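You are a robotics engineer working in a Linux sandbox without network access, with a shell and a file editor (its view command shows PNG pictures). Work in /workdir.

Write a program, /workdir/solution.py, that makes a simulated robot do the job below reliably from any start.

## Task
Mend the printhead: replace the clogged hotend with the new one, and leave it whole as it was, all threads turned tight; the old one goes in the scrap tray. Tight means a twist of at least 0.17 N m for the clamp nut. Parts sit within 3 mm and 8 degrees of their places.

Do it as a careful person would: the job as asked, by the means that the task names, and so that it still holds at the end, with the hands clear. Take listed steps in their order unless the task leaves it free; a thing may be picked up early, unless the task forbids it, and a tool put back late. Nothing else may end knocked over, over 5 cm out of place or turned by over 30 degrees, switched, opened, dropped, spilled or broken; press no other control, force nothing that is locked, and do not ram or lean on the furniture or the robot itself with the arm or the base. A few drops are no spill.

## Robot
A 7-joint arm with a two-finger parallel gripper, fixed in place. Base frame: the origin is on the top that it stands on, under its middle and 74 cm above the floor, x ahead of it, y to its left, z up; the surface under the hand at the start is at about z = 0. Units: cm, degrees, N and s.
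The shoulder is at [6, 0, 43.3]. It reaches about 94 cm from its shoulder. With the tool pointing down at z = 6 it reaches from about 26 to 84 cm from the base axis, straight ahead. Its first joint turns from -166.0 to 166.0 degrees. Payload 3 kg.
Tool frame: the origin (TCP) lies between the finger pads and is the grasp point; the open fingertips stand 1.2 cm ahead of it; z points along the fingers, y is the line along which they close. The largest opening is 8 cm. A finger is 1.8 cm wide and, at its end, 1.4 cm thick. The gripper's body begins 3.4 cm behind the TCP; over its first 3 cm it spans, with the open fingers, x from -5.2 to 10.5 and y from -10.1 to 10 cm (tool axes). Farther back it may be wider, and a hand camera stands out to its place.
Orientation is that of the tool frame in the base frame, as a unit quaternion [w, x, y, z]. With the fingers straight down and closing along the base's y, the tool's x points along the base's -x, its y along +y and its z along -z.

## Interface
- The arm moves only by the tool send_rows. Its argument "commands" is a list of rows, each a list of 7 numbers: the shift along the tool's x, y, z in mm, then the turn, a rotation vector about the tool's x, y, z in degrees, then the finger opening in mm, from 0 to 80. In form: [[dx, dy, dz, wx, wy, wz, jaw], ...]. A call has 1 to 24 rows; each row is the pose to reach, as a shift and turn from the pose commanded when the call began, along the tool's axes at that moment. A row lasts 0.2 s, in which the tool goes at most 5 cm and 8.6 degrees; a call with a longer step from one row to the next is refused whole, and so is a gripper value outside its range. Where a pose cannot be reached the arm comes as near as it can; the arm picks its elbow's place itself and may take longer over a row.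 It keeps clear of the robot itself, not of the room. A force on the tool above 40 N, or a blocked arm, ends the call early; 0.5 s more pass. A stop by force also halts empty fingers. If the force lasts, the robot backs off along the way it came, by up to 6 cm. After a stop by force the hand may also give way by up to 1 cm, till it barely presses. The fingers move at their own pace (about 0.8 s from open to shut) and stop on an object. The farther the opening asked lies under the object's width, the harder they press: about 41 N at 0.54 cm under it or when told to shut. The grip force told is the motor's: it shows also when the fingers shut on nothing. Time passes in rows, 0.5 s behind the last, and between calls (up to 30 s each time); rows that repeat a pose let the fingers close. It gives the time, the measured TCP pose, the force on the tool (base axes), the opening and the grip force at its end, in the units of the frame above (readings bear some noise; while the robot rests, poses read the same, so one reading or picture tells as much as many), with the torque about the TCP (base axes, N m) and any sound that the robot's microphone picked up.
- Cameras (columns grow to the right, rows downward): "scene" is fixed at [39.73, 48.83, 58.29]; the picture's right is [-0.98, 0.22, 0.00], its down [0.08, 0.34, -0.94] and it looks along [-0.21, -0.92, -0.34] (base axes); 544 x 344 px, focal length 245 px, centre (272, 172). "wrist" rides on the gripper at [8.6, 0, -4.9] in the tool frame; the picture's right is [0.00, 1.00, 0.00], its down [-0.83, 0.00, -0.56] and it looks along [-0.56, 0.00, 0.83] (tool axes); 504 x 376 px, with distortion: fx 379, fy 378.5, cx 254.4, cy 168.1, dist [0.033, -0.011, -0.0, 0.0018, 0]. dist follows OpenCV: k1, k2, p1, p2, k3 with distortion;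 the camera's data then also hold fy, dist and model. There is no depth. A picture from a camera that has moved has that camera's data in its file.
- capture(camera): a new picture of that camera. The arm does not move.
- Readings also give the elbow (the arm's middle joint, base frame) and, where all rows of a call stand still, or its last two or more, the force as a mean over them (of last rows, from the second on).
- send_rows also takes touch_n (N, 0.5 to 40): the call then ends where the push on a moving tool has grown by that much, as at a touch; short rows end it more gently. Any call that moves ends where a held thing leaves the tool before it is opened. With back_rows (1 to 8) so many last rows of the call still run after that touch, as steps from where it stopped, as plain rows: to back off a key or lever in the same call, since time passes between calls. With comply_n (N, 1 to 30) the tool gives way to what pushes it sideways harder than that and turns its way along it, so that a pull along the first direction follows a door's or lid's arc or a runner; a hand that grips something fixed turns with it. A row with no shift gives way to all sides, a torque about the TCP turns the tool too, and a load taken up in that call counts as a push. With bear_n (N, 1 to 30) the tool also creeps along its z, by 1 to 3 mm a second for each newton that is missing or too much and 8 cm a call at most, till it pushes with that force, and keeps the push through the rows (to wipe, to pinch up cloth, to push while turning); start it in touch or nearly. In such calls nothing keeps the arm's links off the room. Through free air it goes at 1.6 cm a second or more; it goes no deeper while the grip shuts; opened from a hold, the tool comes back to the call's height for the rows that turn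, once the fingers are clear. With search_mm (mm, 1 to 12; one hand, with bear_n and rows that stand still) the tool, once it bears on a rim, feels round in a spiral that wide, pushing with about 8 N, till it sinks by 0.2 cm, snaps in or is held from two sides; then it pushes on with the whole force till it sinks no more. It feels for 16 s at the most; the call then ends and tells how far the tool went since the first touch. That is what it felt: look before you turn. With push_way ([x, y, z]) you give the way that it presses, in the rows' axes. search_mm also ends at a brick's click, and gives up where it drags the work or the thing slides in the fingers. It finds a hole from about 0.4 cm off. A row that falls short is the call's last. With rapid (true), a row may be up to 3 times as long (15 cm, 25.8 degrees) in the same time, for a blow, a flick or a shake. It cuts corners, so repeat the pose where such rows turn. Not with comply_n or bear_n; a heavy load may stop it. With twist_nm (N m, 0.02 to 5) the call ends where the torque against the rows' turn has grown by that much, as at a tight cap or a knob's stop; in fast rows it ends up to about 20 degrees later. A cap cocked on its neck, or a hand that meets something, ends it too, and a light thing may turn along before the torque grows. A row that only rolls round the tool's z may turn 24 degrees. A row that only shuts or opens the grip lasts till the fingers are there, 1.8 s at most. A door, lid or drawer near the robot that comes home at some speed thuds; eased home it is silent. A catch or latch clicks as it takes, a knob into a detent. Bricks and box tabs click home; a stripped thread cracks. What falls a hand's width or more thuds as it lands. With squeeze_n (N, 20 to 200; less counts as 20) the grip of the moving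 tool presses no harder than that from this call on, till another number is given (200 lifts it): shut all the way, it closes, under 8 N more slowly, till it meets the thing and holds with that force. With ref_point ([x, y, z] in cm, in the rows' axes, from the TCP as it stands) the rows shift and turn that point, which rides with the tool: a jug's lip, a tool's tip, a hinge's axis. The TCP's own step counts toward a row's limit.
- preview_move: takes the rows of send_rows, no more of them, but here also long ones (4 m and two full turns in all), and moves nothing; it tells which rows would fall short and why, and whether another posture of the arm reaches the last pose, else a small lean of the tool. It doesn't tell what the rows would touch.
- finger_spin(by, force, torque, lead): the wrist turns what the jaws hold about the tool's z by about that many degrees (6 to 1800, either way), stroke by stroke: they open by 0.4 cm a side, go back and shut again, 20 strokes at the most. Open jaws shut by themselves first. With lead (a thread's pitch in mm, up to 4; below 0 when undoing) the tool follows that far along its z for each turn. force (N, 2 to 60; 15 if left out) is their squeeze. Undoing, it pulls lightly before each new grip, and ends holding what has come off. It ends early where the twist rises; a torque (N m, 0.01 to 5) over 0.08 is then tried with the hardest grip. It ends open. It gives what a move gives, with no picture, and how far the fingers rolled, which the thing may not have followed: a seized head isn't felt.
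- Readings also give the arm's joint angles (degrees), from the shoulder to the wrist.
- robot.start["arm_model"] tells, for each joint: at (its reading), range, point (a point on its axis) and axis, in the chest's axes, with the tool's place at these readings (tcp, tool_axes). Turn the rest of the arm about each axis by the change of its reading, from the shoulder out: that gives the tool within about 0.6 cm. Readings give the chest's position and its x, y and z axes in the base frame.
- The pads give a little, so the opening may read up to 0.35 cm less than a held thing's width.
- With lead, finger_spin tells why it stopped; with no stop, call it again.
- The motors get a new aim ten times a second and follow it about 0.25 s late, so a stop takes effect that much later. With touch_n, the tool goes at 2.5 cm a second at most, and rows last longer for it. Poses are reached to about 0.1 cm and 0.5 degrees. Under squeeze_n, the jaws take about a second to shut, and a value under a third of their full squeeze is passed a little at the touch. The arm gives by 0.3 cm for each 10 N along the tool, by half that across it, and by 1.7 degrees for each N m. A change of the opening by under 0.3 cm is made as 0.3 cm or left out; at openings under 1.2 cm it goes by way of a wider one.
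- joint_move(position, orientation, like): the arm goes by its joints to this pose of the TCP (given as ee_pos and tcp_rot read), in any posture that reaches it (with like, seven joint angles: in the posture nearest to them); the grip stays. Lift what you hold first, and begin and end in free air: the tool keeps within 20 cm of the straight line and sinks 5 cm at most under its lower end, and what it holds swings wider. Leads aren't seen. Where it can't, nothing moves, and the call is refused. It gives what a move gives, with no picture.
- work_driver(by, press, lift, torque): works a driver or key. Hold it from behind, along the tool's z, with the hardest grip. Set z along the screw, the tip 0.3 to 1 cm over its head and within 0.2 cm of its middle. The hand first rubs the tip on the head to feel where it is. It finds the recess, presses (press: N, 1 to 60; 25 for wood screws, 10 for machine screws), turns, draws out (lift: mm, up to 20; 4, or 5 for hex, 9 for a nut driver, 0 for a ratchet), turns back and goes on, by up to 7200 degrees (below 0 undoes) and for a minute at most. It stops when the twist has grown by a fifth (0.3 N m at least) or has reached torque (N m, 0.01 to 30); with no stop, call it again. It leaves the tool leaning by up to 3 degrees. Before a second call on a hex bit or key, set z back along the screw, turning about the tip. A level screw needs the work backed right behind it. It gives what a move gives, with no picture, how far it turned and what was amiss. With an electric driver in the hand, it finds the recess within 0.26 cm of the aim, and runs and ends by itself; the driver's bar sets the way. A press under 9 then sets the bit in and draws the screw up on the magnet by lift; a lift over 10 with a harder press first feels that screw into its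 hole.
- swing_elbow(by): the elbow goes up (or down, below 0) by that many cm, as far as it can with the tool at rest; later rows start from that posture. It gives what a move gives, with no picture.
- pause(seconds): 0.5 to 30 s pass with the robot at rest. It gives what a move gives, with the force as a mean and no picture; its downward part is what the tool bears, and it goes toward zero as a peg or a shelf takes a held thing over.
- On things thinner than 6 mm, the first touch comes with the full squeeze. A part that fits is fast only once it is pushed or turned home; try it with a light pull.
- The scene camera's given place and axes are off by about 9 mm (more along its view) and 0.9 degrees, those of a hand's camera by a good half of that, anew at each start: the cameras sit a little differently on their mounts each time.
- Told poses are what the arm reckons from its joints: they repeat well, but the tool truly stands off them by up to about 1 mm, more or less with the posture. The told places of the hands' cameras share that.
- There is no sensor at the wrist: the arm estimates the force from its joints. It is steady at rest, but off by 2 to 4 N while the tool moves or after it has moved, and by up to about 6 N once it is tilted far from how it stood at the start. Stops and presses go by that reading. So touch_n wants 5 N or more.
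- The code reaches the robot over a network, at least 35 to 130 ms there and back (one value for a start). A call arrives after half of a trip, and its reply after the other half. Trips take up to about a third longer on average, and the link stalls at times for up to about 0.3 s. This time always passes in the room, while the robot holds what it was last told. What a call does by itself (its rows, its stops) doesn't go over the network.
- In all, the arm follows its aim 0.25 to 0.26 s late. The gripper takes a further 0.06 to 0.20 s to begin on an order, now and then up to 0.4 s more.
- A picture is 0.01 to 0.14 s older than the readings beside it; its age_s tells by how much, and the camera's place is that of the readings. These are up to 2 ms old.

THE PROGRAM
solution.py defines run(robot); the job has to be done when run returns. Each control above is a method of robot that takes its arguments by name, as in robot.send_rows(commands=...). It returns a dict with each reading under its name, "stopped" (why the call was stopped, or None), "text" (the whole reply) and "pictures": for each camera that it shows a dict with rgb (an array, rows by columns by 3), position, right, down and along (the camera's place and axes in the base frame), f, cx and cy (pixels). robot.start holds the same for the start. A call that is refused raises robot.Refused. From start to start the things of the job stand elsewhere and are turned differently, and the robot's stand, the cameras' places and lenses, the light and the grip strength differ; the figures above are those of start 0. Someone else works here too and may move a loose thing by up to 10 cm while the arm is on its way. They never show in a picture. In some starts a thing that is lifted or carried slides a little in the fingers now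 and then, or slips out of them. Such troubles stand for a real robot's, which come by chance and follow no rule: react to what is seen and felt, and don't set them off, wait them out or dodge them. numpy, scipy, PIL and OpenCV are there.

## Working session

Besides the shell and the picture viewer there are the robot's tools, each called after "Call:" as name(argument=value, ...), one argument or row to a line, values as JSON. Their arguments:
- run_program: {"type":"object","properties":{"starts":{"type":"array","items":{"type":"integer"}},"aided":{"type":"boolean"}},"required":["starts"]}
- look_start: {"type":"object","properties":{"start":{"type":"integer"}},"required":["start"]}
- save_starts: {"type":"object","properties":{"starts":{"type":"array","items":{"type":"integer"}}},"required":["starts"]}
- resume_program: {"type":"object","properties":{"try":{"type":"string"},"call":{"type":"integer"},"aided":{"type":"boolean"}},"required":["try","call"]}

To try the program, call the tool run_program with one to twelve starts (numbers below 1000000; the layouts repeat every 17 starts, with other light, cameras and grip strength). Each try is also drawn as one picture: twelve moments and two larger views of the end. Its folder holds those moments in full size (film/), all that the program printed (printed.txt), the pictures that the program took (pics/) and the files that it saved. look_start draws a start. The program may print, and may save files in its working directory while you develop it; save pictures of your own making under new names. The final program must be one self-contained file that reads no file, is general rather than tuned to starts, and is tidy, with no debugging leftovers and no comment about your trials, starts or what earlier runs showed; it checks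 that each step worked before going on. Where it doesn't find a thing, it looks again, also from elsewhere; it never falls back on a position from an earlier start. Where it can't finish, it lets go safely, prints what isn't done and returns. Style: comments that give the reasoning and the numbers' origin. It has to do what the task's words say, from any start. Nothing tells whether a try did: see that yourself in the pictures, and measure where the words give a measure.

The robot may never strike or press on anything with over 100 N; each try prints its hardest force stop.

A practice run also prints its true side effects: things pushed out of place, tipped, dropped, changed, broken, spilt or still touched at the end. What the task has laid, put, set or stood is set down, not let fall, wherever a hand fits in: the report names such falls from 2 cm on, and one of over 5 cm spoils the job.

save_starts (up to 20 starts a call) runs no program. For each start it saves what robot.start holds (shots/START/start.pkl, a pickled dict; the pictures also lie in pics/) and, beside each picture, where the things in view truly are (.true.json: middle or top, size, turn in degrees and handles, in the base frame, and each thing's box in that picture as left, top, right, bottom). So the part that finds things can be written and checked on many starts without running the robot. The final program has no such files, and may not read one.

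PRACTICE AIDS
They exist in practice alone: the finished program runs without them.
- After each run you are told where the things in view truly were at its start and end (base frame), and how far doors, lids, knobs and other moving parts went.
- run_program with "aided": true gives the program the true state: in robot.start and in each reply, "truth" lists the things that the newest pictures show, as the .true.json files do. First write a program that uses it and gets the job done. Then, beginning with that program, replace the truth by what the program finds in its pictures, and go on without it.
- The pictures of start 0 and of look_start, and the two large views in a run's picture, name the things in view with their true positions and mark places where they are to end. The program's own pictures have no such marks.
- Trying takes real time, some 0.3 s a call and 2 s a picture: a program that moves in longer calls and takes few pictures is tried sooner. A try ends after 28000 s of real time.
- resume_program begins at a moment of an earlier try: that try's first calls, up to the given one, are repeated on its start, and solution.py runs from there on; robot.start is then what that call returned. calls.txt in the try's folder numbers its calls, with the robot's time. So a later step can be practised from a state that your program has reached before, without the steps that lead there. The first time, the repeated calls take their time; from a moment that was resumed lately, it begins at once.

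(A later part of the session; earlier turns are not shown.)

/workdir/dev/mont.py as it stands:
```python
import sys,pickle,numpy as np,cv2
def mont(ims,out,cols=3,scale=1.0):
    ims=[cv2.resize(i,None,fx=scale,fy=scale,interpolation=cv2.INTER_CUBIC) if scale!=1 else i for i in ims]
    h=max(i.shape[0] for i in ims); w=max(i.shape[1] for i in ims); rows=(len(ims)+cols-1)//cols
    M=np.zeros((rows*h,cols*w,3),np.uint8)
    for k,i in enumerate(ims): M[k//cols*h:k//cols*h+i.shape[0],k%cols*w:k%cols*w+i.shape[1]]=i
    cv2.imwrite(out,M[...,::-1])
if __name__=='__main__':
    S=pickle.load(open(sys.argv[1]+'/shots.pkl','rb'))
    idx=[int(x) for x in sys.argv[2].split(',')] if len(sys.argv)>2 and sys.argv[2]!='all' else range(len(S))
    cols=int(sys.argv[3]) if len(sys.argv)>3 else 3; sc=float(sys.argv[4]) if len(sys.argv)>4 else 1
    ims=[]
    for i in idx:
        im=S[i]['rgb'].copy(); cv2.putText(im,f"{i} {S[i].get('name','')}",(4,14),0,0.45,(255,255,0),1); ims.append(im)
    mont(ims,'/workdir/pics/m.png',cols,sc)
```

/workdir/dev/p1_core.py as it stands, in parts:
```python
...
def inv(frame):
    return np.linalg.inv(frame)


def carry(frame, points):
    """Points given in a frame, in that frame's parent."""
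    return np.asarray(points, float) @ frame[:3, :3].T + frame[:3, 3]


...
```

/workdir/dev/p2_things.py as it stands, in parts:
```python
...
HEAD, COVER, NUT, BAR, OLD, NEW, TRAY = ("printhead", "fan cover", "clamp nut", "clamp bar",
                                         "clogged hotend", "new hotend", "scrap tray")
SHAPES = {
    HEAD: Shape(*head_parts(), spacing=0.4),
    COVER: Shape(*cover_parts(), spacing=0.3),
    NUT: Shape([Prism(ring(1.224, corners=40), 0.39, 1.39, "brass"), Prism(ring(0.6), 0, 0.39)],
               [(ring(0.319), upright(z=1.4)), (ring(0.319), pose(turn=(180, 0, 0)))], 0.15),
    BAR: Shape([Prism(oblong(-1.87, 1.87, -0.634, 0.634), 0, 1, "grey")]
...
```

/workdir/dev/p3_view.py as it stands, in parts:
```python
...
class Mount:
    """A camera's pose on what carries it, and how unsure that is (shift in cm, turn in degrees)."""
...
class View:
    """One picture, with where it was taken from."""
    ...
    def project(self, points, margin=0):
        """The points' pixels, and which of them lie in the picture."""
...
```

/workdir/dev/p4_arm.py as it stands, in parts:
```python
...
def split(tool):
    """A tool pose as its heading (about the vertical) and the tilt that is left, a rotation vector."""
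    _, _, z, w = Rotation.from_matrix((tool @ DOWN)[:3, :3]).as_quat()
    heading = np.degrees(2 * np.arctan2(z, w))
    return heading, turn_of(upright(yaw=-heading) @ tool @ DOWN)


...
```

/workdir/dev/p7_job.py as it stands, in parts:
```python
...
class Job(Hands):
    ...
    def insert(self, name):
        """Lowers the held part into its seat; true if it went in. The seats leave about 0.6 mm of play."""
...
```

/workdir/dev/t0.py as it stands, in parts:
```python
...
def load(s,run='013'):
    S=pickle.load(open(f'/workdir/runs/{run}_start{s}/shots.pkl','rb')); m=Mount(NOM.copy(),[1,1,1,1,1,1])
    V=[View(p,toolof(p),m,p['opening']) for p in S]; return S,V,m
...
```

Call:
run_program(
  starts=[100,101,102,103,104,105,106,107,108,109,110,111],
  aided=true,
)

```text
start 100: the program ran to its end; ended at 1341 s after 399 calls; force stops 0; side effects: none; picture: runs/028_start100/film.png
truly, at the start (base frame, cm): new hotend middle [22.4, -22.8, 1.1], turned 166.0 degrees; fan cover middle [40.0, -27.0, 5.1], turned 180.0 degrees; clogged hotend middle [40.0, -25.4, 3.3], turned 180.0 degrees; scrap tray top [69.0, -29.0, 0.4], turned 180.0 degrees; scrap tray middle [69.0, -29.0, 1.3], turned 180.0 degrees
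truly, at the end (base frame, cm): new hotend middle [40.1, -25.3, 3.3], turned 179.0 degrees; clamp bar middle [40.0, -28.0, 4.6], turned 180.0 degrees; clamp nut middle [37.4, -28.0, 5.8], turned 119.0 degrees; fan cover middle [40.2, -7.0, 2.9], turned 0.0 degrees; clogged hotend middle [68.8, -29.0, 1.5], turned -160.0 degrees; scrap tray top [69.0, -29.0, 0.4], turned 180.0 degrees; scrap tray middle [69.0, -29.0, 1.3], turned 180.0 degrees
plan ['remove:hotc', 'install:covf']
survey [ 39.99 -27.02] 179.72 new [ 17.6  -4.2   0.  -14.1] tray [-28.7   1.9   0.    0.1]
SLIP remove:hotc at [-16.3   1.9   6.2] 
 INSPECT #24 c99 clogged hotend True 2 0.65 [-12.7   1.8   1.7] [-0.  -0.3  1. ] ok
 GRIP #24 c105 clogged hotend True 2.08 lean [-0.  0.  0.] [0.  0.4 1.1] 3.6
 insert hotn c136 1.1
 IN #33 c137 new hotend [ 0.9 -0.6  0.4 -0.4 -0.   1.1]
SLIP install:covf at [-0.4 -1.5 11.2] 
 INSPECT #52 c212 fan cover False 16 0.35 [-0.4 -1.5 10.2] [0. 0. 1.] TRUE [  2.9 -14.4   2.9] tilt 180 vs 0
 INSPECT #56 c221 fan cover True 3 0.57 [  3.  -14.4   2.8] [ 0. -0. -1.] ok
 GRIP #56 c226 fan cover True 5.6 lean [-0. 24. -0.] [3.4 0.  1.2] 7.4
 NOT IN #56 c227 fan cover [  29.4 -143.4   50.5  177.4   29.3    0.3]
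 DOWN install:covf #56 c232 -0.9
 INSPECT #59 c240 fan cover True 3 0.82 [ -7.9 -20.    4.6] [-1. -0. -0.] ok
 GRIP #59 c246 fan cover True 5.6 lean [-0. 24.  0.] [-3.4  0.   3.7] 7.4
 NOT IN #59 c247 fan cover [ -79.5 -169.7   38.5   69.4   69.5  -69.3]
 insert covf c274 1.28
 NOT IN #66 c276 fan cover [-3.4  0.4 12.6 -0.2 -0.1 -1. ]
 insert covf c301 1.32
 NOT IN #72 c303 fan cover [-3.1  0.6 12.8 -0.2  0.1 -1.2]
 insert covf c328 1.3
 NOT IN #78 c330 fan cover [-2.  -2.2 12.7 -0.5 -0.2 -0.9]
 insert covf c355 1.29
 NOT IN #84 c357 fan cover [ 0.1 -1.9 12.6 -0.1  0.2  0.3]
 insert covf c382 1.3
 NOT IN #90 c384 fan cover [-2.9 -2.  12.5 -0.3 -0.2 -0.4]
Stopped, because the fan cover doesn't go home. Not done: put in the fan cover.
twist [126.4 125.4]

start 101: the program ran to its end; ended at 889 s after 250 calls; force stops 0; side effects: none; picture: runs/028_start101/film.png
truly, at the start (base frame, cm): new hotend middle [49.5, 9.4, 1.1], turned -159.0 degrees; fan cover middle [61.5, 16.3, 5.1], turned -135.0 degrees; clogged hotend middle [60.3, 17.4, 3.3], turned -135.0 degrees; scrap tray top [83.4, 35.4, 0.4], turned -135.0 degrees
truly, at the end (base frame, cm): new hotend middle [60.3, 17.4, 3.3], turned 135.0 degrees; fan cover middle [61.5, 16.3, 5.1], turned -135.0 degrees; clogged hotend middle [81.8, 34.2, 1.5], turned 111.0 degrees; scrap tray top [83.5, 35.4, 0.4], turned -135.0 degrees; printhead leaflet middle [82.1, 1.6, 13.3], turned -147.0 degrees; scrap tray middle [83.5, 35.4, 1.3], turned -135.0 degrees
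plan ['remove:covf', 'install:hotn']
survey [61.45 16.34] -134.61 new [ 13.4  -3.7   0.  -22.2] tray [ -28.6    2.2    0.  -180. ]
SLIP remove:covf at [  0.1 -20.    5.5] 
 DOWN remove:covf #8 c28 1.53
 INSPECT #22 c95 clogged hotend True 3 0.51 [-27.4   1.9   1.2] [0.1 0.1 1. ] TRUE [-27.    1.9   1.5] tilt 90 vs 6
 there #24 c101 new hotend False [0.02] [ 13.3  -3.8   0.  -24.1]
 there #25 c103 new hotend False [0.02] [ 13.3  -3.8   0.  -24.1]
 FIND #25 c103 new hotend False [0.02, 0.02, 0.0] 
 INSPECT #31 c116 new hotend True 2 0.58 [11.3 -8.9  1.1] [-0.  0.  1.] ok
SLIP install:hotn at [ 2.  -2.6  8.5] 
 INSPECT #39 c141 new hotend True 2 0.6 [  3.8 -13.9   1.1] [0. 0. 1.] ok
 IN #62 c234 fan cover [ 0.3 -0.7  1.3  0.4 -1.   0.2]
The new hotend is in, the clamp is tight, the cover is on and the old hotend lies in the tray.
twist [56.9 60.8]

start 102: the program ran to its end; ended at 922 s after 263 calls; force stops 0; side effects: none; picture: runs/028_start102/film.png
truly, at the start (base frame, cm): new hotend middle [42.4, -30.0, 1.1], turned -142.0 degrees; fan cover middle [55.0, -32.0, 5.1], turned 180.0 degrees; clogged hotend middle [55.0, -30.4, 3.3], turned 180.0 degrees; scrap tray top [84.0, -34.0, 0.4], turned 180.0 degrees; test cube middle [15.0, -66.0, 1.3], turned -160.0 degrees; test cube middle [9.0, -63.0, 1.3], turned -115.0 degrees; printed pot middle [-1.0, -67.0, 3.5], turned 180.0 degrees
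truly, at the end (base frame, cm): new hotend middle [55.0, -30.4, 3.3], turned 180.0 degrees; fan cover middle [55.0, -32.0, 5.1], turned 180.0 degrees; clogged hotend middle [81.9, -33.1, 1.5], turned 20.0 degrees; scrap tray top [84.0, -34.0, 0.4], turned 180.0 degrees; printhead leaflet middle [61.9, -54.9, 13.3], turned -173.0 degrees; scrap tray middle [84.0, -34.0, 1.3], turned 180.0 degrees
plan ['install:nutc', 'install:covf']
survey [ 55.02 -32.02] 179.99 new [12.5 -2.   0.  38.4] tray [-28.7   2.3   0.   -0. ]
 seated #10 c34 clamp nut True [0.51, 0.55]
  PREVIEW 1 scrap (row 11: the arm is stretched; short by 1.0 cm and 0.0 degrees; no cle
 INSPECT #22 c96 clogged hotend True 3 0.38 [-27.4   1.3   0.9] [-0.1  0.   1. ] TRUE [-26.9   1.    1.5] tilt 90 vs 8
SLIP install:nutc at [11.8  0.6  3.1] 
 INSPECT #41 c161 clamp nut True 2 0.65 [15.1 -0.   0.7] [0. 0. 1.] ok
 seated #47 c186 clamp nut True [0.52, 0.56]
 there #50 c199 fan cover False [0.02] [  0. -20.   0.   0.]
 there #51 c201 fan cover False [0.05] [  0. -20.   0.   0.]
 FIND #51 c201 fan cover True [0.02, 0.05, 0.78] [  4.3 -22.9   0.    4.6]
SLIP install:covf at [  0.5 -10.4   8.1] 
 INSPECT #60 c227 fan cover True 2 0.69 [  0.7 -11.3   3. ] [-0.  0.  1.] ok
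The new hotend is in, the clamp is tight, the cover is on and the old hotend lies in the tray.
twist [54.7 52.1]

start 103: the program ran to its end; ended at 1386 s after 454 calls; force stops 0; side effects: none; picture: runs/028_start103/film.png
truly, at the start (base frame, cm): new hotend middle [21.2, 36.5, 1.1], turned -114.0 degrees; fan cover middle [22.0, 50.0, 5.1], turned -90.0 degrees; clogged hotend middle [20.4, 50.0, 3.3], turned -90.0 degrees; scrap tray top [24.0, 79.0, 0.4], turned -90.0 degrees
truly, at the end (base frame, cm): new hotend middle [20.3, 50.0, 3.3], turned 90.0 degrees; clamp bar middle [23.1, 50.0, 4.6], turned -90.0 degrees; clamp nut middle [23.0, 47.4, 5.8], turned 111.0 degrees; fan cover middle [2.0, 50.0, 2.9], turned 90.0 degrees; clogged hotend middle [23.6, 77.4, 1.5], turned 168.0 degrees; scrap tray top [24.0, 79.0, 0.4], turned -90.0 degrees; scrap tray middle [24.0, 79.0, 1.3], turned -90.0 degrees
plan ['install:covf', 'install:hotn']
survey [22.04 49.92] -90.03 new [ 13.6  -0.8   0.  -24.5] tray [ -28.7    2.1    0.  -179.7]
 GRIP #24 c112 new hotend True 2.07 lean [0. 0. 0.] [0.  1.3 1.1] 3.8
 NOT IN #24 c113 new hotend [134.9   7.9  -7.1  -0.1  -0.3 -24.5]
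SLIP install:hotn at [ 1.6 -0.9  8.8] 
 INSPECT #34 c148 new hotend True 2 0.64 [-0.9 -7.2  1.9] [-0.   0.4  0.9] ok
 GRIP #34 c154 new hotend True 2.07 lean [-0.  0. -0.] [0.  0.4 1.1] 3.8
 NOT IN #34 c155 new hotend [ -8.4 -50.7   2.2  20.4   0.4   1.8]
  PREVIEW 1 pick_up:nutc (row 11: the arm would meet the robot's body; short by 2.0 cm and 0.0 
SLIP install:covf at [-0.9 -6.7 10.1] 
 INSPECT #61 c264 fan cover True 2 0.7 [  1.7 -15.3   2.8] [0. 1. 0.] ok
 GRIP #61 c269 fan cover True 4.91 lean [-0. 24.  0.] [3.7  1.8  2.44] 7.0
 NOT IN #61 c270 fan cover [   0.3 -128.6   21.4   86.8   27.6   28. ]
  PREVIEW 1 park (row 2: joint 6 at its end (1 is at the shoulder); short by 0.2 cm and
 DOWN install:covf #61 c277 -0.84
 INSPECT #64 c285 fan cover True 3 0.79 [  6.1 -20.1   4.6] [-1.  0. -0.] ok
  PREVIEW 1 pick_up:covf (row 10: the arm would meet the robot's body; short by 0.5 cm and 14.0
 GRIP #64 c296 fan cover True 5.62 lean [ 0. 12. -0.] [-3.4  0.   3.7] 7.4
 NOT IN #64 c297 fan cover [  61.7 -172.    39.4   70.    68.9  -69.5]
 DOWN install:covf #64 c302 -0.96
 INSPECT #67 c310 fan cover True 3 0.71 [  4.3 -24.8   3. ] [-0.  0.  1.] ok
 insert covf c327 1.3
 NOT IN #72 c329 fan cover [-0.  -2.5 12.5 -0.3 -0.2 -1.1]
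 insert covf c354 1.27
 NOT IN #78 c356 fan cover [ 1.  -0.3 12.3 -0.3 -0.2  2. ]
 insert covf c381 1.28
 NOT IN #84 c383 fan cover [-0.2 -1.1 12.4  0.  -0.2 -3.5]
 insert covf c408 1.29
 NOT IN #90 c410 fan cover [-3.8 -1.8 12.2 -0.4 -0.1 -0.8]
 insert covf c437 1.32
 NOT IN #97 c439 fan cover [-3.8 -2.4 12.4 -0.3 -0.1 -0.9]
Stopped, because the fan cover doesn't go home. Not done: put in the fan cover.
twist [120.9  71.9]

start 104: the program ran to its end; ended at 1059 s after 298 calls; force stops 0; side effects: none; picture: runs/028_start104/film.png
truly, at the start (base frame, cm): new hotend middle [25.3, 31.4, 1.1], turned -117.0 degrees; fan cover middle [40.3, 37.5, 5.1], turned -135.0 degrees; clogged hotend middle [39.1, 38.6, 3.3], turned -135.0 degrees; scrap tray top [62.2, 56.6, 0.4], turned -135.0 degrees; printhead leaflet middle [66.4, 25.1, 13.3], turned -124.0 degrees; test cube middle [36.1, -14.8, 1.3], turned -115.0 degrees; test cube middle [29.7, -17.0, 1.3], turned -70.0 degrees
truly, at the end (base frame, cm): new hotend middle [39.1, 38.6, 3.3], turned -134.0 degrees; fan cover middle [40.3, 37.5, 5.1], turned -135.0 degrees; clogged hotend middle [61.8, 55.7, 1.5], turned 138.0 degrees; scrap tray top [62.2, 56.6, 0.4], turned -135.0 degrees; printhead leaflet middle [66.4, 25.1, 13.3], turned -124.0 degrees; scrap tray middle [62.2, 56.6, 1.3], turned -135.0 degrees
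plan ['remove:covf', 'remove:hotc']
survey [40.31 37.47] -134.86 new [14.9 -6.3  0.  17.9] tray [-28.9   2.1   0.  179.9]
SLIP remove:covf at [-1.  -8.9  8.9] 
 INSPECT #14 c45 fan cover True 2 0.8 [  3.2 -18.2   2.8] [ 0. -0. -1.] ok
 GRIP #14 c51 fan cover True 5.61 lean [ 0. 24.  0.] [-3.4  0.   1.2] 7.4
 DOWN remove:covf #14 c57 -0.85
 INSPECT #17 c65 fan cover True 3 0.65 [ -0.2 -19.9   4.6] [-1.  0.  0.] ok
 GRIP #17 c71 fan cover True 5.61 lean [ 0. 24. -0.] [-3.4  0.   3.7] 7.4
 HELD #20 c87 clamp nut hand [-1.2 -0.   0.1 -0.   0.2 -0. ] first [ 0.2  0.   0.1 -0.   0.2 -0. ]
SLIP remove:hotc at [-0.5 -1.2  7.8] 
 INSPECT #33 c144 clogged hotend True 2 0.51 [ 0.  -1.7  3.3] [-0.  0.  1.] ok
  STOP install:covf/insert:covf/line_up:covf/go c250 [38.75, 39.91, 11.12] [-1.4, 1.1, -0.9] stopped in row 16: the held thing left the tool; the command
 INSPECT #63 c265 fan cover True 2 0.75 [ -6.1 -13.4   3. ] [-0.  0.  1.] ok
The new hotend is in, the clamp is tight, the cover is on and the old hotend lies in the tray.
twist [78.6 70.6]

start 105: the program ran to its end; ended at 667 s after 148 calls; force stops 0; side effects: none; picture: runs/028_start105/film.png
truly, at the start (base frame, cm): new hotend middle [50.1, 10.0, 1.1], turned -108.0 degrees; fan cover middle [61.5, 16.3, 5.1], turned -135.0 degrees; clogged hotend middle [60.3, 17.4, 3.3], turned -135.0 degrees; scrap tray top [83.4, 35.4, 0.4], turned -135.0 degrees
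truly, at the end (base frame, cm): 
plan ['remove:barc', 'remove:nutc']
survey [61.41 16.37] -134.76 new [12.4 -3.6  0.  27.3] tray [ -28.6    2.2    0.  -179.9]
SLIP remove:nutc at [6.7 2.7 5.4] 
 INSPECT #18 c64 clamp nut True 2 0.34 [11.2  1.2  1. ] [ 1. -0.  0.] 
 INSPECT #21 c77 clamp nut True 3 0.42 [11.2  1.1  1. ] [ 1.  -0.   0.1] TRUE [11.2  1.2  0.7] tilt 180 vs 86
 GRIP #21 c82 clamp nut True 1.45 lean [ 0. -0. -0.] [0.   0.   0.15] 2.2
 DOWN remove:nutc #21 c86 -1.01
 INSPECT #24 c94 clamp nut True 3 0.57 [27.9  3.9  0.7] [-0.  0.  1.] 
SLIP remove:barc at [-9.8  0.7  6.5] 
 INSPECT #29 c114 clamp bar True 16 0.5 [-6.9 -0.8  2.5] [0. 1. 0.] TRUE [-11.4   0.3   0.5] tilt 0 vs 88
 INSPECT #32 c121 clamp bar True 2 0.41 [-5.8  0.9  2.3] [-0.  1.  0.] TRUE [-11.4   0.3   0.5] tilt 0 vs 90
 GRIP #32 c126 clamp bar False 4.3 lean [-13.  23.   0.] [0.  0.  0.5] 8.0
 INSPECT #35 c135 clamp bar True 3 0.36 [-5.8  1.3  2.1] [0.  1.  0.1] TRUE [-11.4   0.3   0.5] tilt 0 vs 86
 GRIP #35 c140 clamp bar False 3.35 lean [12.  1. -0.] [0.  0.  0.5] 8.0
Stopped, because the arm can't reach where it should go. Not done: take out the clamp bar; take out the clogged hotend; put in the new hotend; put in the clamp bar; put in the clamp nut; put in the fan cover.
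twist [57.3 59.5]

start 106: the program ran to its end; ended at 728 s after 197 calls; force stops 0; side effects: none; picture: runs/028_start106/film.png
truly, at the start (base frame, cm): new hotend middle [21.7, 36.8, 1.1], turned -59.0 degrees; fan cover middle [27.0, 50.0, 5.1], turned -90.0 degrees; clogged hotend middle [25.4, 50.0, 3.3], turned -90.0 degrees; scrap tray top [29.0, 79.0, 0.4], turned -90.0 degrees
truly, at the end (base frame, cm): new hotend middle [25.4, 50.0, 3.3], turned -92.0 degrees; clamp bar middle [28.0, 50.0, 4.6], turned -90.0 degrees; clamp nut middle [28.0, 47.4, 5.8], turned -124.0 degrees; fan cover middle [6.7, 53.4, 2.9], turned -78.0 degrees; clogged hotend middle [28.4, 77.5, 1.5], turned 165.0 degrees; scrap tray top [29.0, 79.0, 0.4], turned -90.0 degrees; scrap tray middle [29.0, 79.0, 1.3], turned -90.0 degrees
plan ['remove:covf', 'install:covf']
survey [27.03 49.97] -89.88 new [13.2 -5.3  0.  31.6] tray [ -28.8    2.2    0.  -179.8]
SLIP remove:covf at [ -2.  -20.1   5.5] 
 DOWN remove:covf #8 c31 1.62
 insert hotn c113 1.1
 IN #26 c115 new hotend [-0.  -0.5 -0.5  0.7 -0.  -2.1]
 HELD #35 c147 clamp nut hand [-1.   0.2  0.1 -0.  -0.1 -0. ] first [ 0.3  0.   0.1  0.  -0.1  0. ]
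SLIP install:covf at [ -2.1 -16.4   5.3] 
Stopped, because the arm can't reach where it should go. Not done: put in the fan cover.
 DOWN park #41 c185 1.48
 there #42 c189 fan cover False [0.1] [ -2. -20.   0.   0.]
 FIND #42 c189 fan cover True [0.74, 0.1, 0.74] [ -3.4 -20.3   0.   12.1]
twist [71.8 69.4]

start 107: the program ran to its end; ended at 793 s after 224 calls; force stops 0; side effects: none; picture: runs/028_start107/film.png
truly, at the start (base frame, cm): new hotend middle [44.7, 3.7, 1.1], turned -161.0 degrees; fan cover middle [54.4, 16.3, 5.1], turned -135.0 degrees; clogged hotend middle [53.3, 17.4, 3.3], turned -135.0 degrees; scrap tray top [76.4, 35.4, 0.4], turned -135.0 degrees
truly, at the end (base frame, cm): new hotend middle [53.2, 17.4, 3.3], turned -133.0 degrees; fan cover middle [40.6, 31.3, 2.9], turned -103.0 degrees; clogged hotend middle [75.5, 34.7, 1.5], turned 71.0 degrees; scrap tray top [76.4, 35.4, 0.4], turned -135.0 degrees; scrap tray middle [76.4, 35.4, 1.3], turned -135.0 degrees
plan ['install:covf', 'install:hotn']
survey [54.53 16.23] -135.16 new [ 15.9   2.    0.  -25.9] tray [ -28.6    2.1    0.  -179.5]
SLIP install:hotn at [12.5  2.1  3.5] 
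 INSPECT #31 c124 new hotend True 2 0.59 [14.5  1.7  1.1] [-0.  0.  1.] ok
 insert hotn c139 1.1
 IN #35 c141 new hotend [ 1.3 -0.7  1.   0.1  0.1  2.2]
 insert nutc c178 1.12
 IN #45 c179 clamp nut [ 0.3 -0.   7.   0.   0.2  0.2]
SLIP install:covf at [ -0.6 -16.4   5.4] 
Stopped, because the arm can't reach where it should go. Not done: put in the fan cover.
 DOWN park #50 c212 1.44
 there #51 c216 fan cover False [0.73] [ -0.8 -20.5   0.   32.2]
 FIND #51 c216 fan cover True [0.66, 0.73, 0.75] [ -0.8 -20.5   0.   32.2]
twist [74.4 70. ]

start 108: the program ran to its end; ended at 544 s after 134 calls; force stops 0; side effects: none; picture: runs/028_start108/film.png
truly, at the start (base frame, cm): new hotend middle [37.2, 5.8, 1.1], turned -117.0 degrees; fan cover middle [54.4, 16.3, 5.1], turned -135.0 degrees; clogged hotend middle [53.3, 17.4, 3.3], turned -135.0 degrees; scrap tray top [76.4, 35.4, 0.4], turned -135.0 degrees; test cube middle [50.2, -36.1, 1.3], turned -115.0 degrees; printhead leaflet middle [65.6, -3.8, 13.3], turned -140.0 degrees; test cube middle [43.8, -38.2, 1.3], turned -70.0 degrees; printed pot middle [39.6, -48.1, 3.5], turned -135.0 degrees
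truly, at the end (base frame, cm): new hotend middle [37.2, 5.8, 1.1], turned -117.0 degrees; clamp bar middle [65.9, 27.6, 0.5], turned -135.0 degrees; clamp nut middle [44.6, 9.2, 0.7], turned 73.0 degrees; fan cover middle [40.3, 30.5, 2.9], turned -105.0 degrees; clogged hotend middle [57.3, 22.6, 2.7], turned 112.0 degrees; scrap tray top [76.4, 35.4, 0.4], turned -135.0 degrees; printhead leaflet middle [65.6, -3.8, 13.3], turned -140.0 degrees; scrap tray middle [76.4, 35.4, 1.3], turned -135.0 degrees
plan ['remove:hotc', 'install:hotn']
survey [54.42 16.25] -135.16 new [19.5 -4.8  0.  18. ] tray [ -28.7    2.1    0.  -180. ]
SLIP remove:hotc at [-4.9 -0.4  7.6] 
 INSPECT #21 c91 clogged hotend True 16 0.29 [-6.1  0.3  2.6] [ 0.2 -0.1  1. ] TRUE [-6.5 -2.5  2.7] tilt 50 vs 13
 INSPECT #24 c98 clogged hotend True 2 0.29 [-6.3  0.   1. ] [ 0.1 -0.   1. ] TRUE [-6.5 -2.5  2.7] tilt 50 vs 8
 INSPECT #27 c105 clamp bar True 3 0.62 [-14.    0.    0.5] [-0.  0.  1.] ok
 INSPECT #34 c130 clogged hotend True 3 0.26 [-6.3  0.1  1.4] [ 0.1 -0.3  1. ] TRUE [-6.5 -2.5  2.7] tilt 50 vs 17
Stopped, because the clogged hotend can't be picked up. Not done: take out the clogged hotend; put in the new hotend; put in the clamp bar; put in the clamp nut; put in the fan cover.
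twist [81.2 66.3]

start 109: the program ran to its end; ended at 521 s after 129 calls; force stops 0; side effects: none; picture: runs/028_start109/film.png
truly, at the start (base frame, cm): new hotend middle [43.7, 12.0, 1.1], turned -122.0 degrees; fan cover middle [58.0, 19.8, 5.1], turned -135.0 degrees; clogged hotend middle [56.8, 21.0, 3.3], turned -135.0 degrees; scrap tray top [79.9, 38.9, 0.4], turned -135.0 degrees
truly, at the end (base frame, cm): new hotend middle [50.9, 15.0, 1.3], turned -125.0 degrees; clamp bar middle [67.8, 29.9, 0.5], turned -75.0 degrees; clamp nut middle [42.7, 4.0, 0.7], turned -168.0 degrees; fan cover middle [43.9, 33.8, 2.9], turned -135.0 degrees; clogged hotend middle [77.0, 36.8, 2.3], turned 117.0 degrees; scrap tray top [79.7, 38.7, 0.4], turned -135.0 degrees; printhead leaflet middle [74.5, 0.4, 13.3], turned -149.0 degrees; scrap tray middle [79.7, 38.7, 1.3], turned -135.0 degrees
plan ['install:hotn', 'install:nutc']
survey [58.06 19.76] -134.45 new [15.6 -4.5  0.  13. ] tray [-27.    2.1   0.  180. ]
 DOWN remove:hotc #19 c89 0.92
 INSPECT #22 c98 clogged hotend True 3 0.34 [-25.8   1.4   1.5] [-0.   0.1  1. ] TRUE [-25.5   1.7   2.3] tilt 109 vs 7
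SLIP install:hotn at [ 7.8 -2.5  6.5] 
 INSPECT #31 c125 new hotend True 2 0.56 [ 8.3 -1.7  1.2] [-0.4 -0.1  0.9] ok
Stopped, because the new hotend can't be picked up. Not done: put in the new hotend; put in the clamp bar; put in the clamp nut; put in the fan cover.
twist [135.5  70.6]

start 110: the program ran to its end; ended at 913 s after 256 calls; force stops 0; side effects: none; picture: runs/028_start110/film.png
truly, at the start (base frame, cm): new hotend middle [28.2, -31.0, 1.1], turned 155.0 degrees; fan cover middle [50.0, -22.0, 5.1], turned 180.0 degrees; clogged hotend middle [50.0, -20.4, 3.3], turned 180.0 degrees; scrap tray top [79.0, -24.0, 0.4], turned 180.0 degrees
truly, at the end (base frame, cm): new hotend middle [50.0, -20.3, 3.3], turned 180.0 degrees; fan cover middle [50.0, -22.0, 5.1], turned -180.0 degrees; clogged hotend middle [77.9, -23.9, 1.5], turned 23.0 degrees; scrap tray top [79.0, -24.0, 0.4], turned 180.0 degrees; printhead leaflet middle [54.6, -48.9, 13.3], turned -172.0 degrees; scrap tray middle [79.0, -24.0, 1.3], turned 180.0 degrees
plan ['remove:covf', 'remove:hotc']
survey [ 50.   -21.98] -179.69 new [ 21.8   9.1   0.  -25.2] tray [-28.7   2.2   0.    0.1]
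SLIP remove:covf at [-1.1 -6.9 10.1] 
 INSPECT #11 c37 fan cover False 16 0.11 [-1.  -6.9  9.1] [0. 0. 1.] TRUE [ -1.5 -31.5   2.9] tilt 0 vs 0
 INSPECT #15 c45 fan cover True 3 0.8 [ -1.5 -31.5   3. ] [0. 0. 1.] ok
 GRIP #17 c53 fan cover True 5.61 lean [-0.  0.  0.] [-3.4  0.   3.7] 7.4
SLIP remove:hotc at [-5.1 -0.2  7.6] 
 INSPECT #33 c126 clogged hotend True 2 0.59 [-1.8 -3.6  3.3] [0.2 0.  1. ] ok
 GRIP #33 c132 clogged hotend True 2.14 lean [10.  0. -0.] [ 0.   -1.96  1.1 ] 3.6
The new hotend is in, the clamp is tight, the cover is on and the old hotend lies in the tray.
twist [72.9 63.2]

start 111: the program ran to its end; ended at 669 s after 242 calls; force stops 0; side effects: none; picture: runs/028_start111/film.png
truly, at the start (base frame, cm): new hotend middle [35.0, -9.3, 1.1], turned -163.0 degrees; fan cover middle [47.4, 9.2, 5.1], turned -135.0 degrees; clogged hotend middle [46.2, 10.4, 3.3], turned -135.0 degrees; scrap tray top [69.3, 28.3, 0.4], turned -135.0 degrees; printhead leaflet middle [58.7, -12.8, 13.3], turned -130.0 degrees; test cube middle [43.1, -43.1, 1.3], turned -115.0 degrees
truly, at the end (base frame, cm): new hotend middle [35.0, -9.3, 1.1], turned -163.0 degrees; clamp bar middle [48.1, 8.5, 4.6], turned -135.0 degrees; clamp nut middle [46.2, 6.7, 5.8], turned -135.0 degrees; fan cover middle [35.9, 21.0, 2.9], turned -127.0 degrees; clogged hotend middle [46.2, 10.3, 3.3], turned -135.0 degrees; scrap tray top [69.3, 28.3, 0.4], turned -135.0 degrees; scrap tray middle [69.3, 28.3, 1.3], turned -135.0 degrees; printhead leaflet middle [58.7, -12.8, 13.3], turned -130.0 degrees
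T #23 c89 fan cover True 3 0.51 [  2.4 -15.3   3. ] [-0.  1. -0.] TRUE [  2.5 -15.6   2.9] tilt 180 vs 91
 GRIP #23 c94 fan cover False 5.61 lean [-1. -0. -0.] [-3.7   1.8   2.44] 7.0
 INSPECT #26 c102 fan cover True 3 0.48 [  2.4 -15.3   3. ] [-0.  1. -0.] TRUE [  2.5 -15.6   2.9] tilt 180 vs 91
 GRIP #26 c107 fan cover False 5.61 lean [-1.  0.  0.] [3.7  1.8  2.44] 7.0
 INSPECT #29 c115 fan cover True 3 0.49 [  2.4 -15.3   3. ] [-0.  1. -0.] TRUE [  2.5 -15.6   2.9] tilt 180 vs 91
 GRIP #29 c121 fan cover False 5.91 lean [-11.  24.  -0.] [3.7  1.8  2.44] 7.0
 INSPECT #32 c131 fan cover True 3 0.51 [  2.4 -15.3   3. ] [-0.  1. -0.] TRUE [  2.5 -15.7   2.9] tilt 180 vs 91
 GRIP #32 c136 fan cover False 5.76 lean [-25.  23.   0.] [-3.7   1.8   2.44] 7.0
 INSPECT #35 c145 fan cover True 3 0.48 [ -0.4 -16.1   3. ] [ 0.  1. -0.] TRUE [ -0.4 -16.5   2.9] tilt 180 vs 92
 GRIP #35 c151 fan cover False 5.64 lean [ 2. 24.  0.] [3.7  1.8  2.44] 7.0
 INSPECT #38 c161 fan cover True 3 0.48 [ -0.4 -16.1   3. ] [-0.  1. -0.] TRUE [ -0.4 -16.5   2.9] tilt 180 vs 92
  PREVIEW 1 pick_up:covf (row 11: the arm would meet the robot's body; short by 4.0 cm and 1.0 
 GRIP #38 c168 fan cover False 5.61 lean [-2. 24.  0.] [-3.7   1.8   2.44] 7.0
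 INSPECT #41 c181 fan cover True 3 0.46 [ -0.4 -16.    3. ] [-0.  1. -0.] TRUE [ -0.3 -16.4   2.9] tilt 180 vs 92
  PREVIEW 1 pick_up:covf (row 11: the arm would meet the robot's body; short by 4.0 cm and 1.0 
 GRIP #41 c191 fan cover False 5.64 lean [ -2. -42.  -0.] [3.7  1.8  2.44] 7.0
 INSPECT #44 c199 fan cover True 3 0.46 [ -0.4 -16.    3. ] [-0.  1. -0.] TRUE [ -0.3 -16.4   2.9] tilt 180 vs 92
  PREVIEW 1 pick_up:covf (row 11: the arm would meet the robot's body; short by 3.9 cm and 0.0 
 GRIP #44 c211 fan cover False 5.61 lean [  2. -36.  -0.] [-3.7   1.8   2.44] 7.0
 INSPECT #47 c224 fan cover True 3 0.46 [ -0.4 -16.    3. ] [-0.  1. -0.] TRUE [ -0.3 -16.4   2.9] tilt 180 vs 92
  PREVIEW 1 pick_up:covf (row 8: the arm would meet the robot's body; short by 0.5 cm and 5.0 d
 GRIP #47 c230 fan cover False 5.61 lean [  0. -54.   0.] [ 3.7  -1.8   2.44] 7.0
 INSPECT #50 c238 fan cover True 3 0.45 [ -0.4 -16.1   2.9] [ 0.  1. -0.] TRUE [ -0.3 -16.4   2.9] tilt 180 vs 92
Stopped, because the fan cover can't be picked up. Not done: take out the fan cover; take out the clamp nut; take out the clamp bar; take out the clogged hotend; put in the new hotend; put in the clamp bar; put in the clamp nut; put in the fan cover.
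twist [130.4  89.5]
```

```bash
cd /workdir/dev && nproc && free -g | head -2 && python3 v.py 028_start109:6,18,19,21,30+028_start105:27,28+028_start108:23+028_start111:22 3 1
```

```text
2
               total        used        free      shared  buff/cache   available
Mem:               3           0           3           0           0           3
```

View /workdir/pics/m.png

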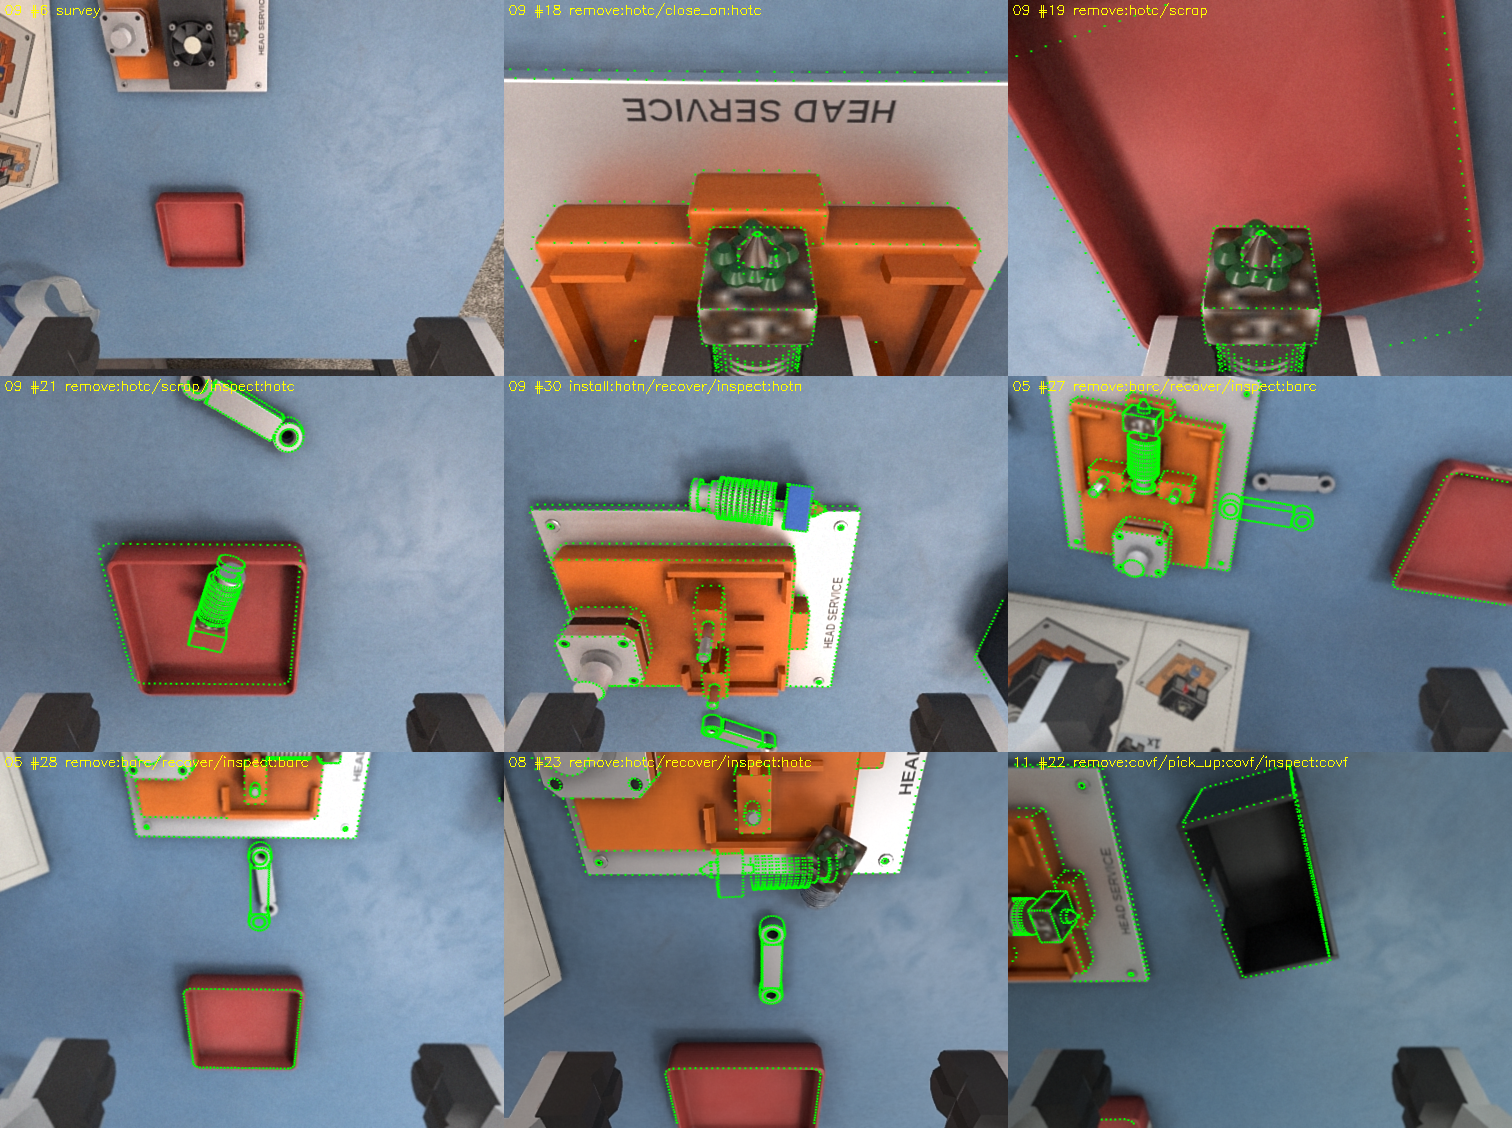

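```bash
cd /workdir/dev && mkdir -p ev && cat > mkev.py <<'EOF'
"""mkev.py runglob...: cuts the inspect triples out of aided runs, with the truth"""
from v import *
import os
CODE={'covf':COVER,'nutc':NUT,'barc':BAR,'hotc':OLD,'hotn':NEW}
for g in sys.argv[1:]:
  for d in sorted(glob.glob('/workdir/runs/'+g)):
    r=d.split('/')[-1]
    if not os.path.exists(d+'/shots.pkl'): continue
    S=pickle.load(open(d+'/shots.pkl','rb')); i=0; seen=[]
    while i<len(S)-2:
        tag=S[i]['name'].split('/')[-1]
        if not tag.startswith('inspect') or any(S[i+k]['name']!=S[i]['name'] for k in (1,2)): i+=1; continue
        n=CODE[tag[-4:]]; tr=[o for p in S[i:i+3] for o in (p['truth'] or []) if o['name']==n and 'centre' in o]
        if tr:
            wide=min(p['tool'][2,3] for p in S[i:i+3])>23
            key=(n,wide,tuple(np.round(np.array(tr[0]['centre'])*1).astype(int)),round(tr[0]['tilt']/10))
            if key not in seen:
                seen.append(key)
                pickle.dump(dict(run=r,i=i,name=n,wide=wide,truth=tr[0],shots=S[i:i+3],mount=S[-1]['mount']),open(f'ev/{r[:3]}_{r[9:]}_{i:03d}.pkl','wb'))
        i+=3
EOF
python3 mkev.py '02[1-8]_*' && ls ev | wc -l && du -sh ev && cat > evl.py <<'EOF'
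from v import *
def ev(k):
    e=pickle.load(open(f'/workdir/dev/ev/{k}.pkl','rb'))
    for p in e['shots']: p['rgb']=cv2.imdecode(p['rgb'],1)
    e['views']=[View(p,p['tool'],Mount(e['mount']),p['opening']) for p in e['shots']]
    e['places']=dict(e['shots'][-1]['places']); e['key']=k
    e['local']=carry(inv(e['places'][HEAD]),e['truth']['centre'])
    return e
KEYS=sorted(f.split('/')[-1][:-4] for f in glob.glob('/workdir/dev/ev/*.pkl'))
EOF
python3 - <<'EOF'
import sys; sys.path.insert(0,'/workdir/dev')
from evl import *
import collections
c=collections.Counter()
for k in KEYS:
    e=pickle.load(open(f'/workdir/dev/ev/{k}.pkl','rb')); l=carry(inv(e['shots'][0]['places'][HEAD]),e['truth']['centre'])
    where='head' if abs(l[0])<10 and -9.5<l[1]<13 else 'tray' if l[0]<-22 else 'bench'
    c[e['name'],where,e['wide']]+=1
for k in sorted(c): print(k,c[k])
print(e['truth'])
EOF
```

```text
118
87M	ev
('clamp bar', 'bench', np.False_) 9
('clamp bar', 'bench', np.True_) 8
('clamp bar', 'head', np.False_) 1
('clamp bar', 'head', np.True_) 1
('clamp nut', 'bench', np.False_) 13
('clamp nut', 'bench', np.True_) 6
('clamp nut', 'head', np.False_) 4
('clamp nut', 'head', np.True_) 4
('clogged hotend', 'bench', np.False_) 3
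('clogged hotend', 'bench', np.True_) 3
('clogged hotend', 'head', np.False_) 4
('clogged hotend', 'head', np.True_) 3
('clogged hotend', 'tray', np.False_) 17
('fan cover', 'bench', np.False_) 15
('fan cover', 'bench', np.True_) 9
('new hotend', 'bench', np.False_) 6
('new hotend', 'bench', np.True_) 6
('new hotend', 'head', np.False_) 3
('new hotend', 'head', np.True_) 3
{'name': 'fan cover', 'centre': [35.9, 21.1, 2.9], 'size': [9.2, 5.6, 5.8], 'yaw': -129.0, 'tilt': 180, 'foot_top_z': [0.0, 5.8]}
```

```bash
cd /workdir/dev && cat > /tmp/t.py <<'EOF'
import sys; sys.path.insert(0,'/workdir/dev')
from evl import *
def paint(view,things):
    solids=[(carry(place,np.vstack([s.foot,s.top])),s) for shape,place in things for s in shape.solids]
    lab=np.full(view.size[::-1],'bench',dtype='U6'); idx=np.zeros(view.size[::-1],np.uint8); names=['bench']
    for corners,s in sorted(solids,key=lambda e:e[0][:,2].max()):
        px,ins=view.project(corners)
        if ins.any():
            c=s.colour or 'any'
            if c not in names: names.append(c)
            cv2.fillConvexPoly(idx,cv2.convexHull(np.rint(px).astype(np.int32)),names.index(c))
    return idx,names
ims=[]
for k in KEYS:
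    e=ev(k); l=e['local']
    if not(abs(l[0])<10 and -9.5<l[1]<13) or not e['wide']: continue
    v=e['views'][1]; things=[(SHAPES[n],T) for n,T in e['places'].items() if n!=e['name']]+v.fingers
    idx,names=paint(v,things)
    ok=v.colours['bench'].copy()
    for j,c in enumerate(names):
        m=cv2.dilate((idx==j).astype(np.uint8),np.ones((5,5),np.uint8))>0
        ok|=m&(v.colours[c] if c!='any' else True)
    im=e['shots'][1]['rgb'].copy(); im[~ok]=im[~ok]*0.4+np.array([150,0,150]); cv2.putText(im,k+' '+e['name'],(4,14),0,0.45,(255,255,0),1); ims.append(im)
mont(ims[:9],'/workdir/pics/m.png',3)
EOF
python3 /tmp/t.py
```

```text
(no output)
```

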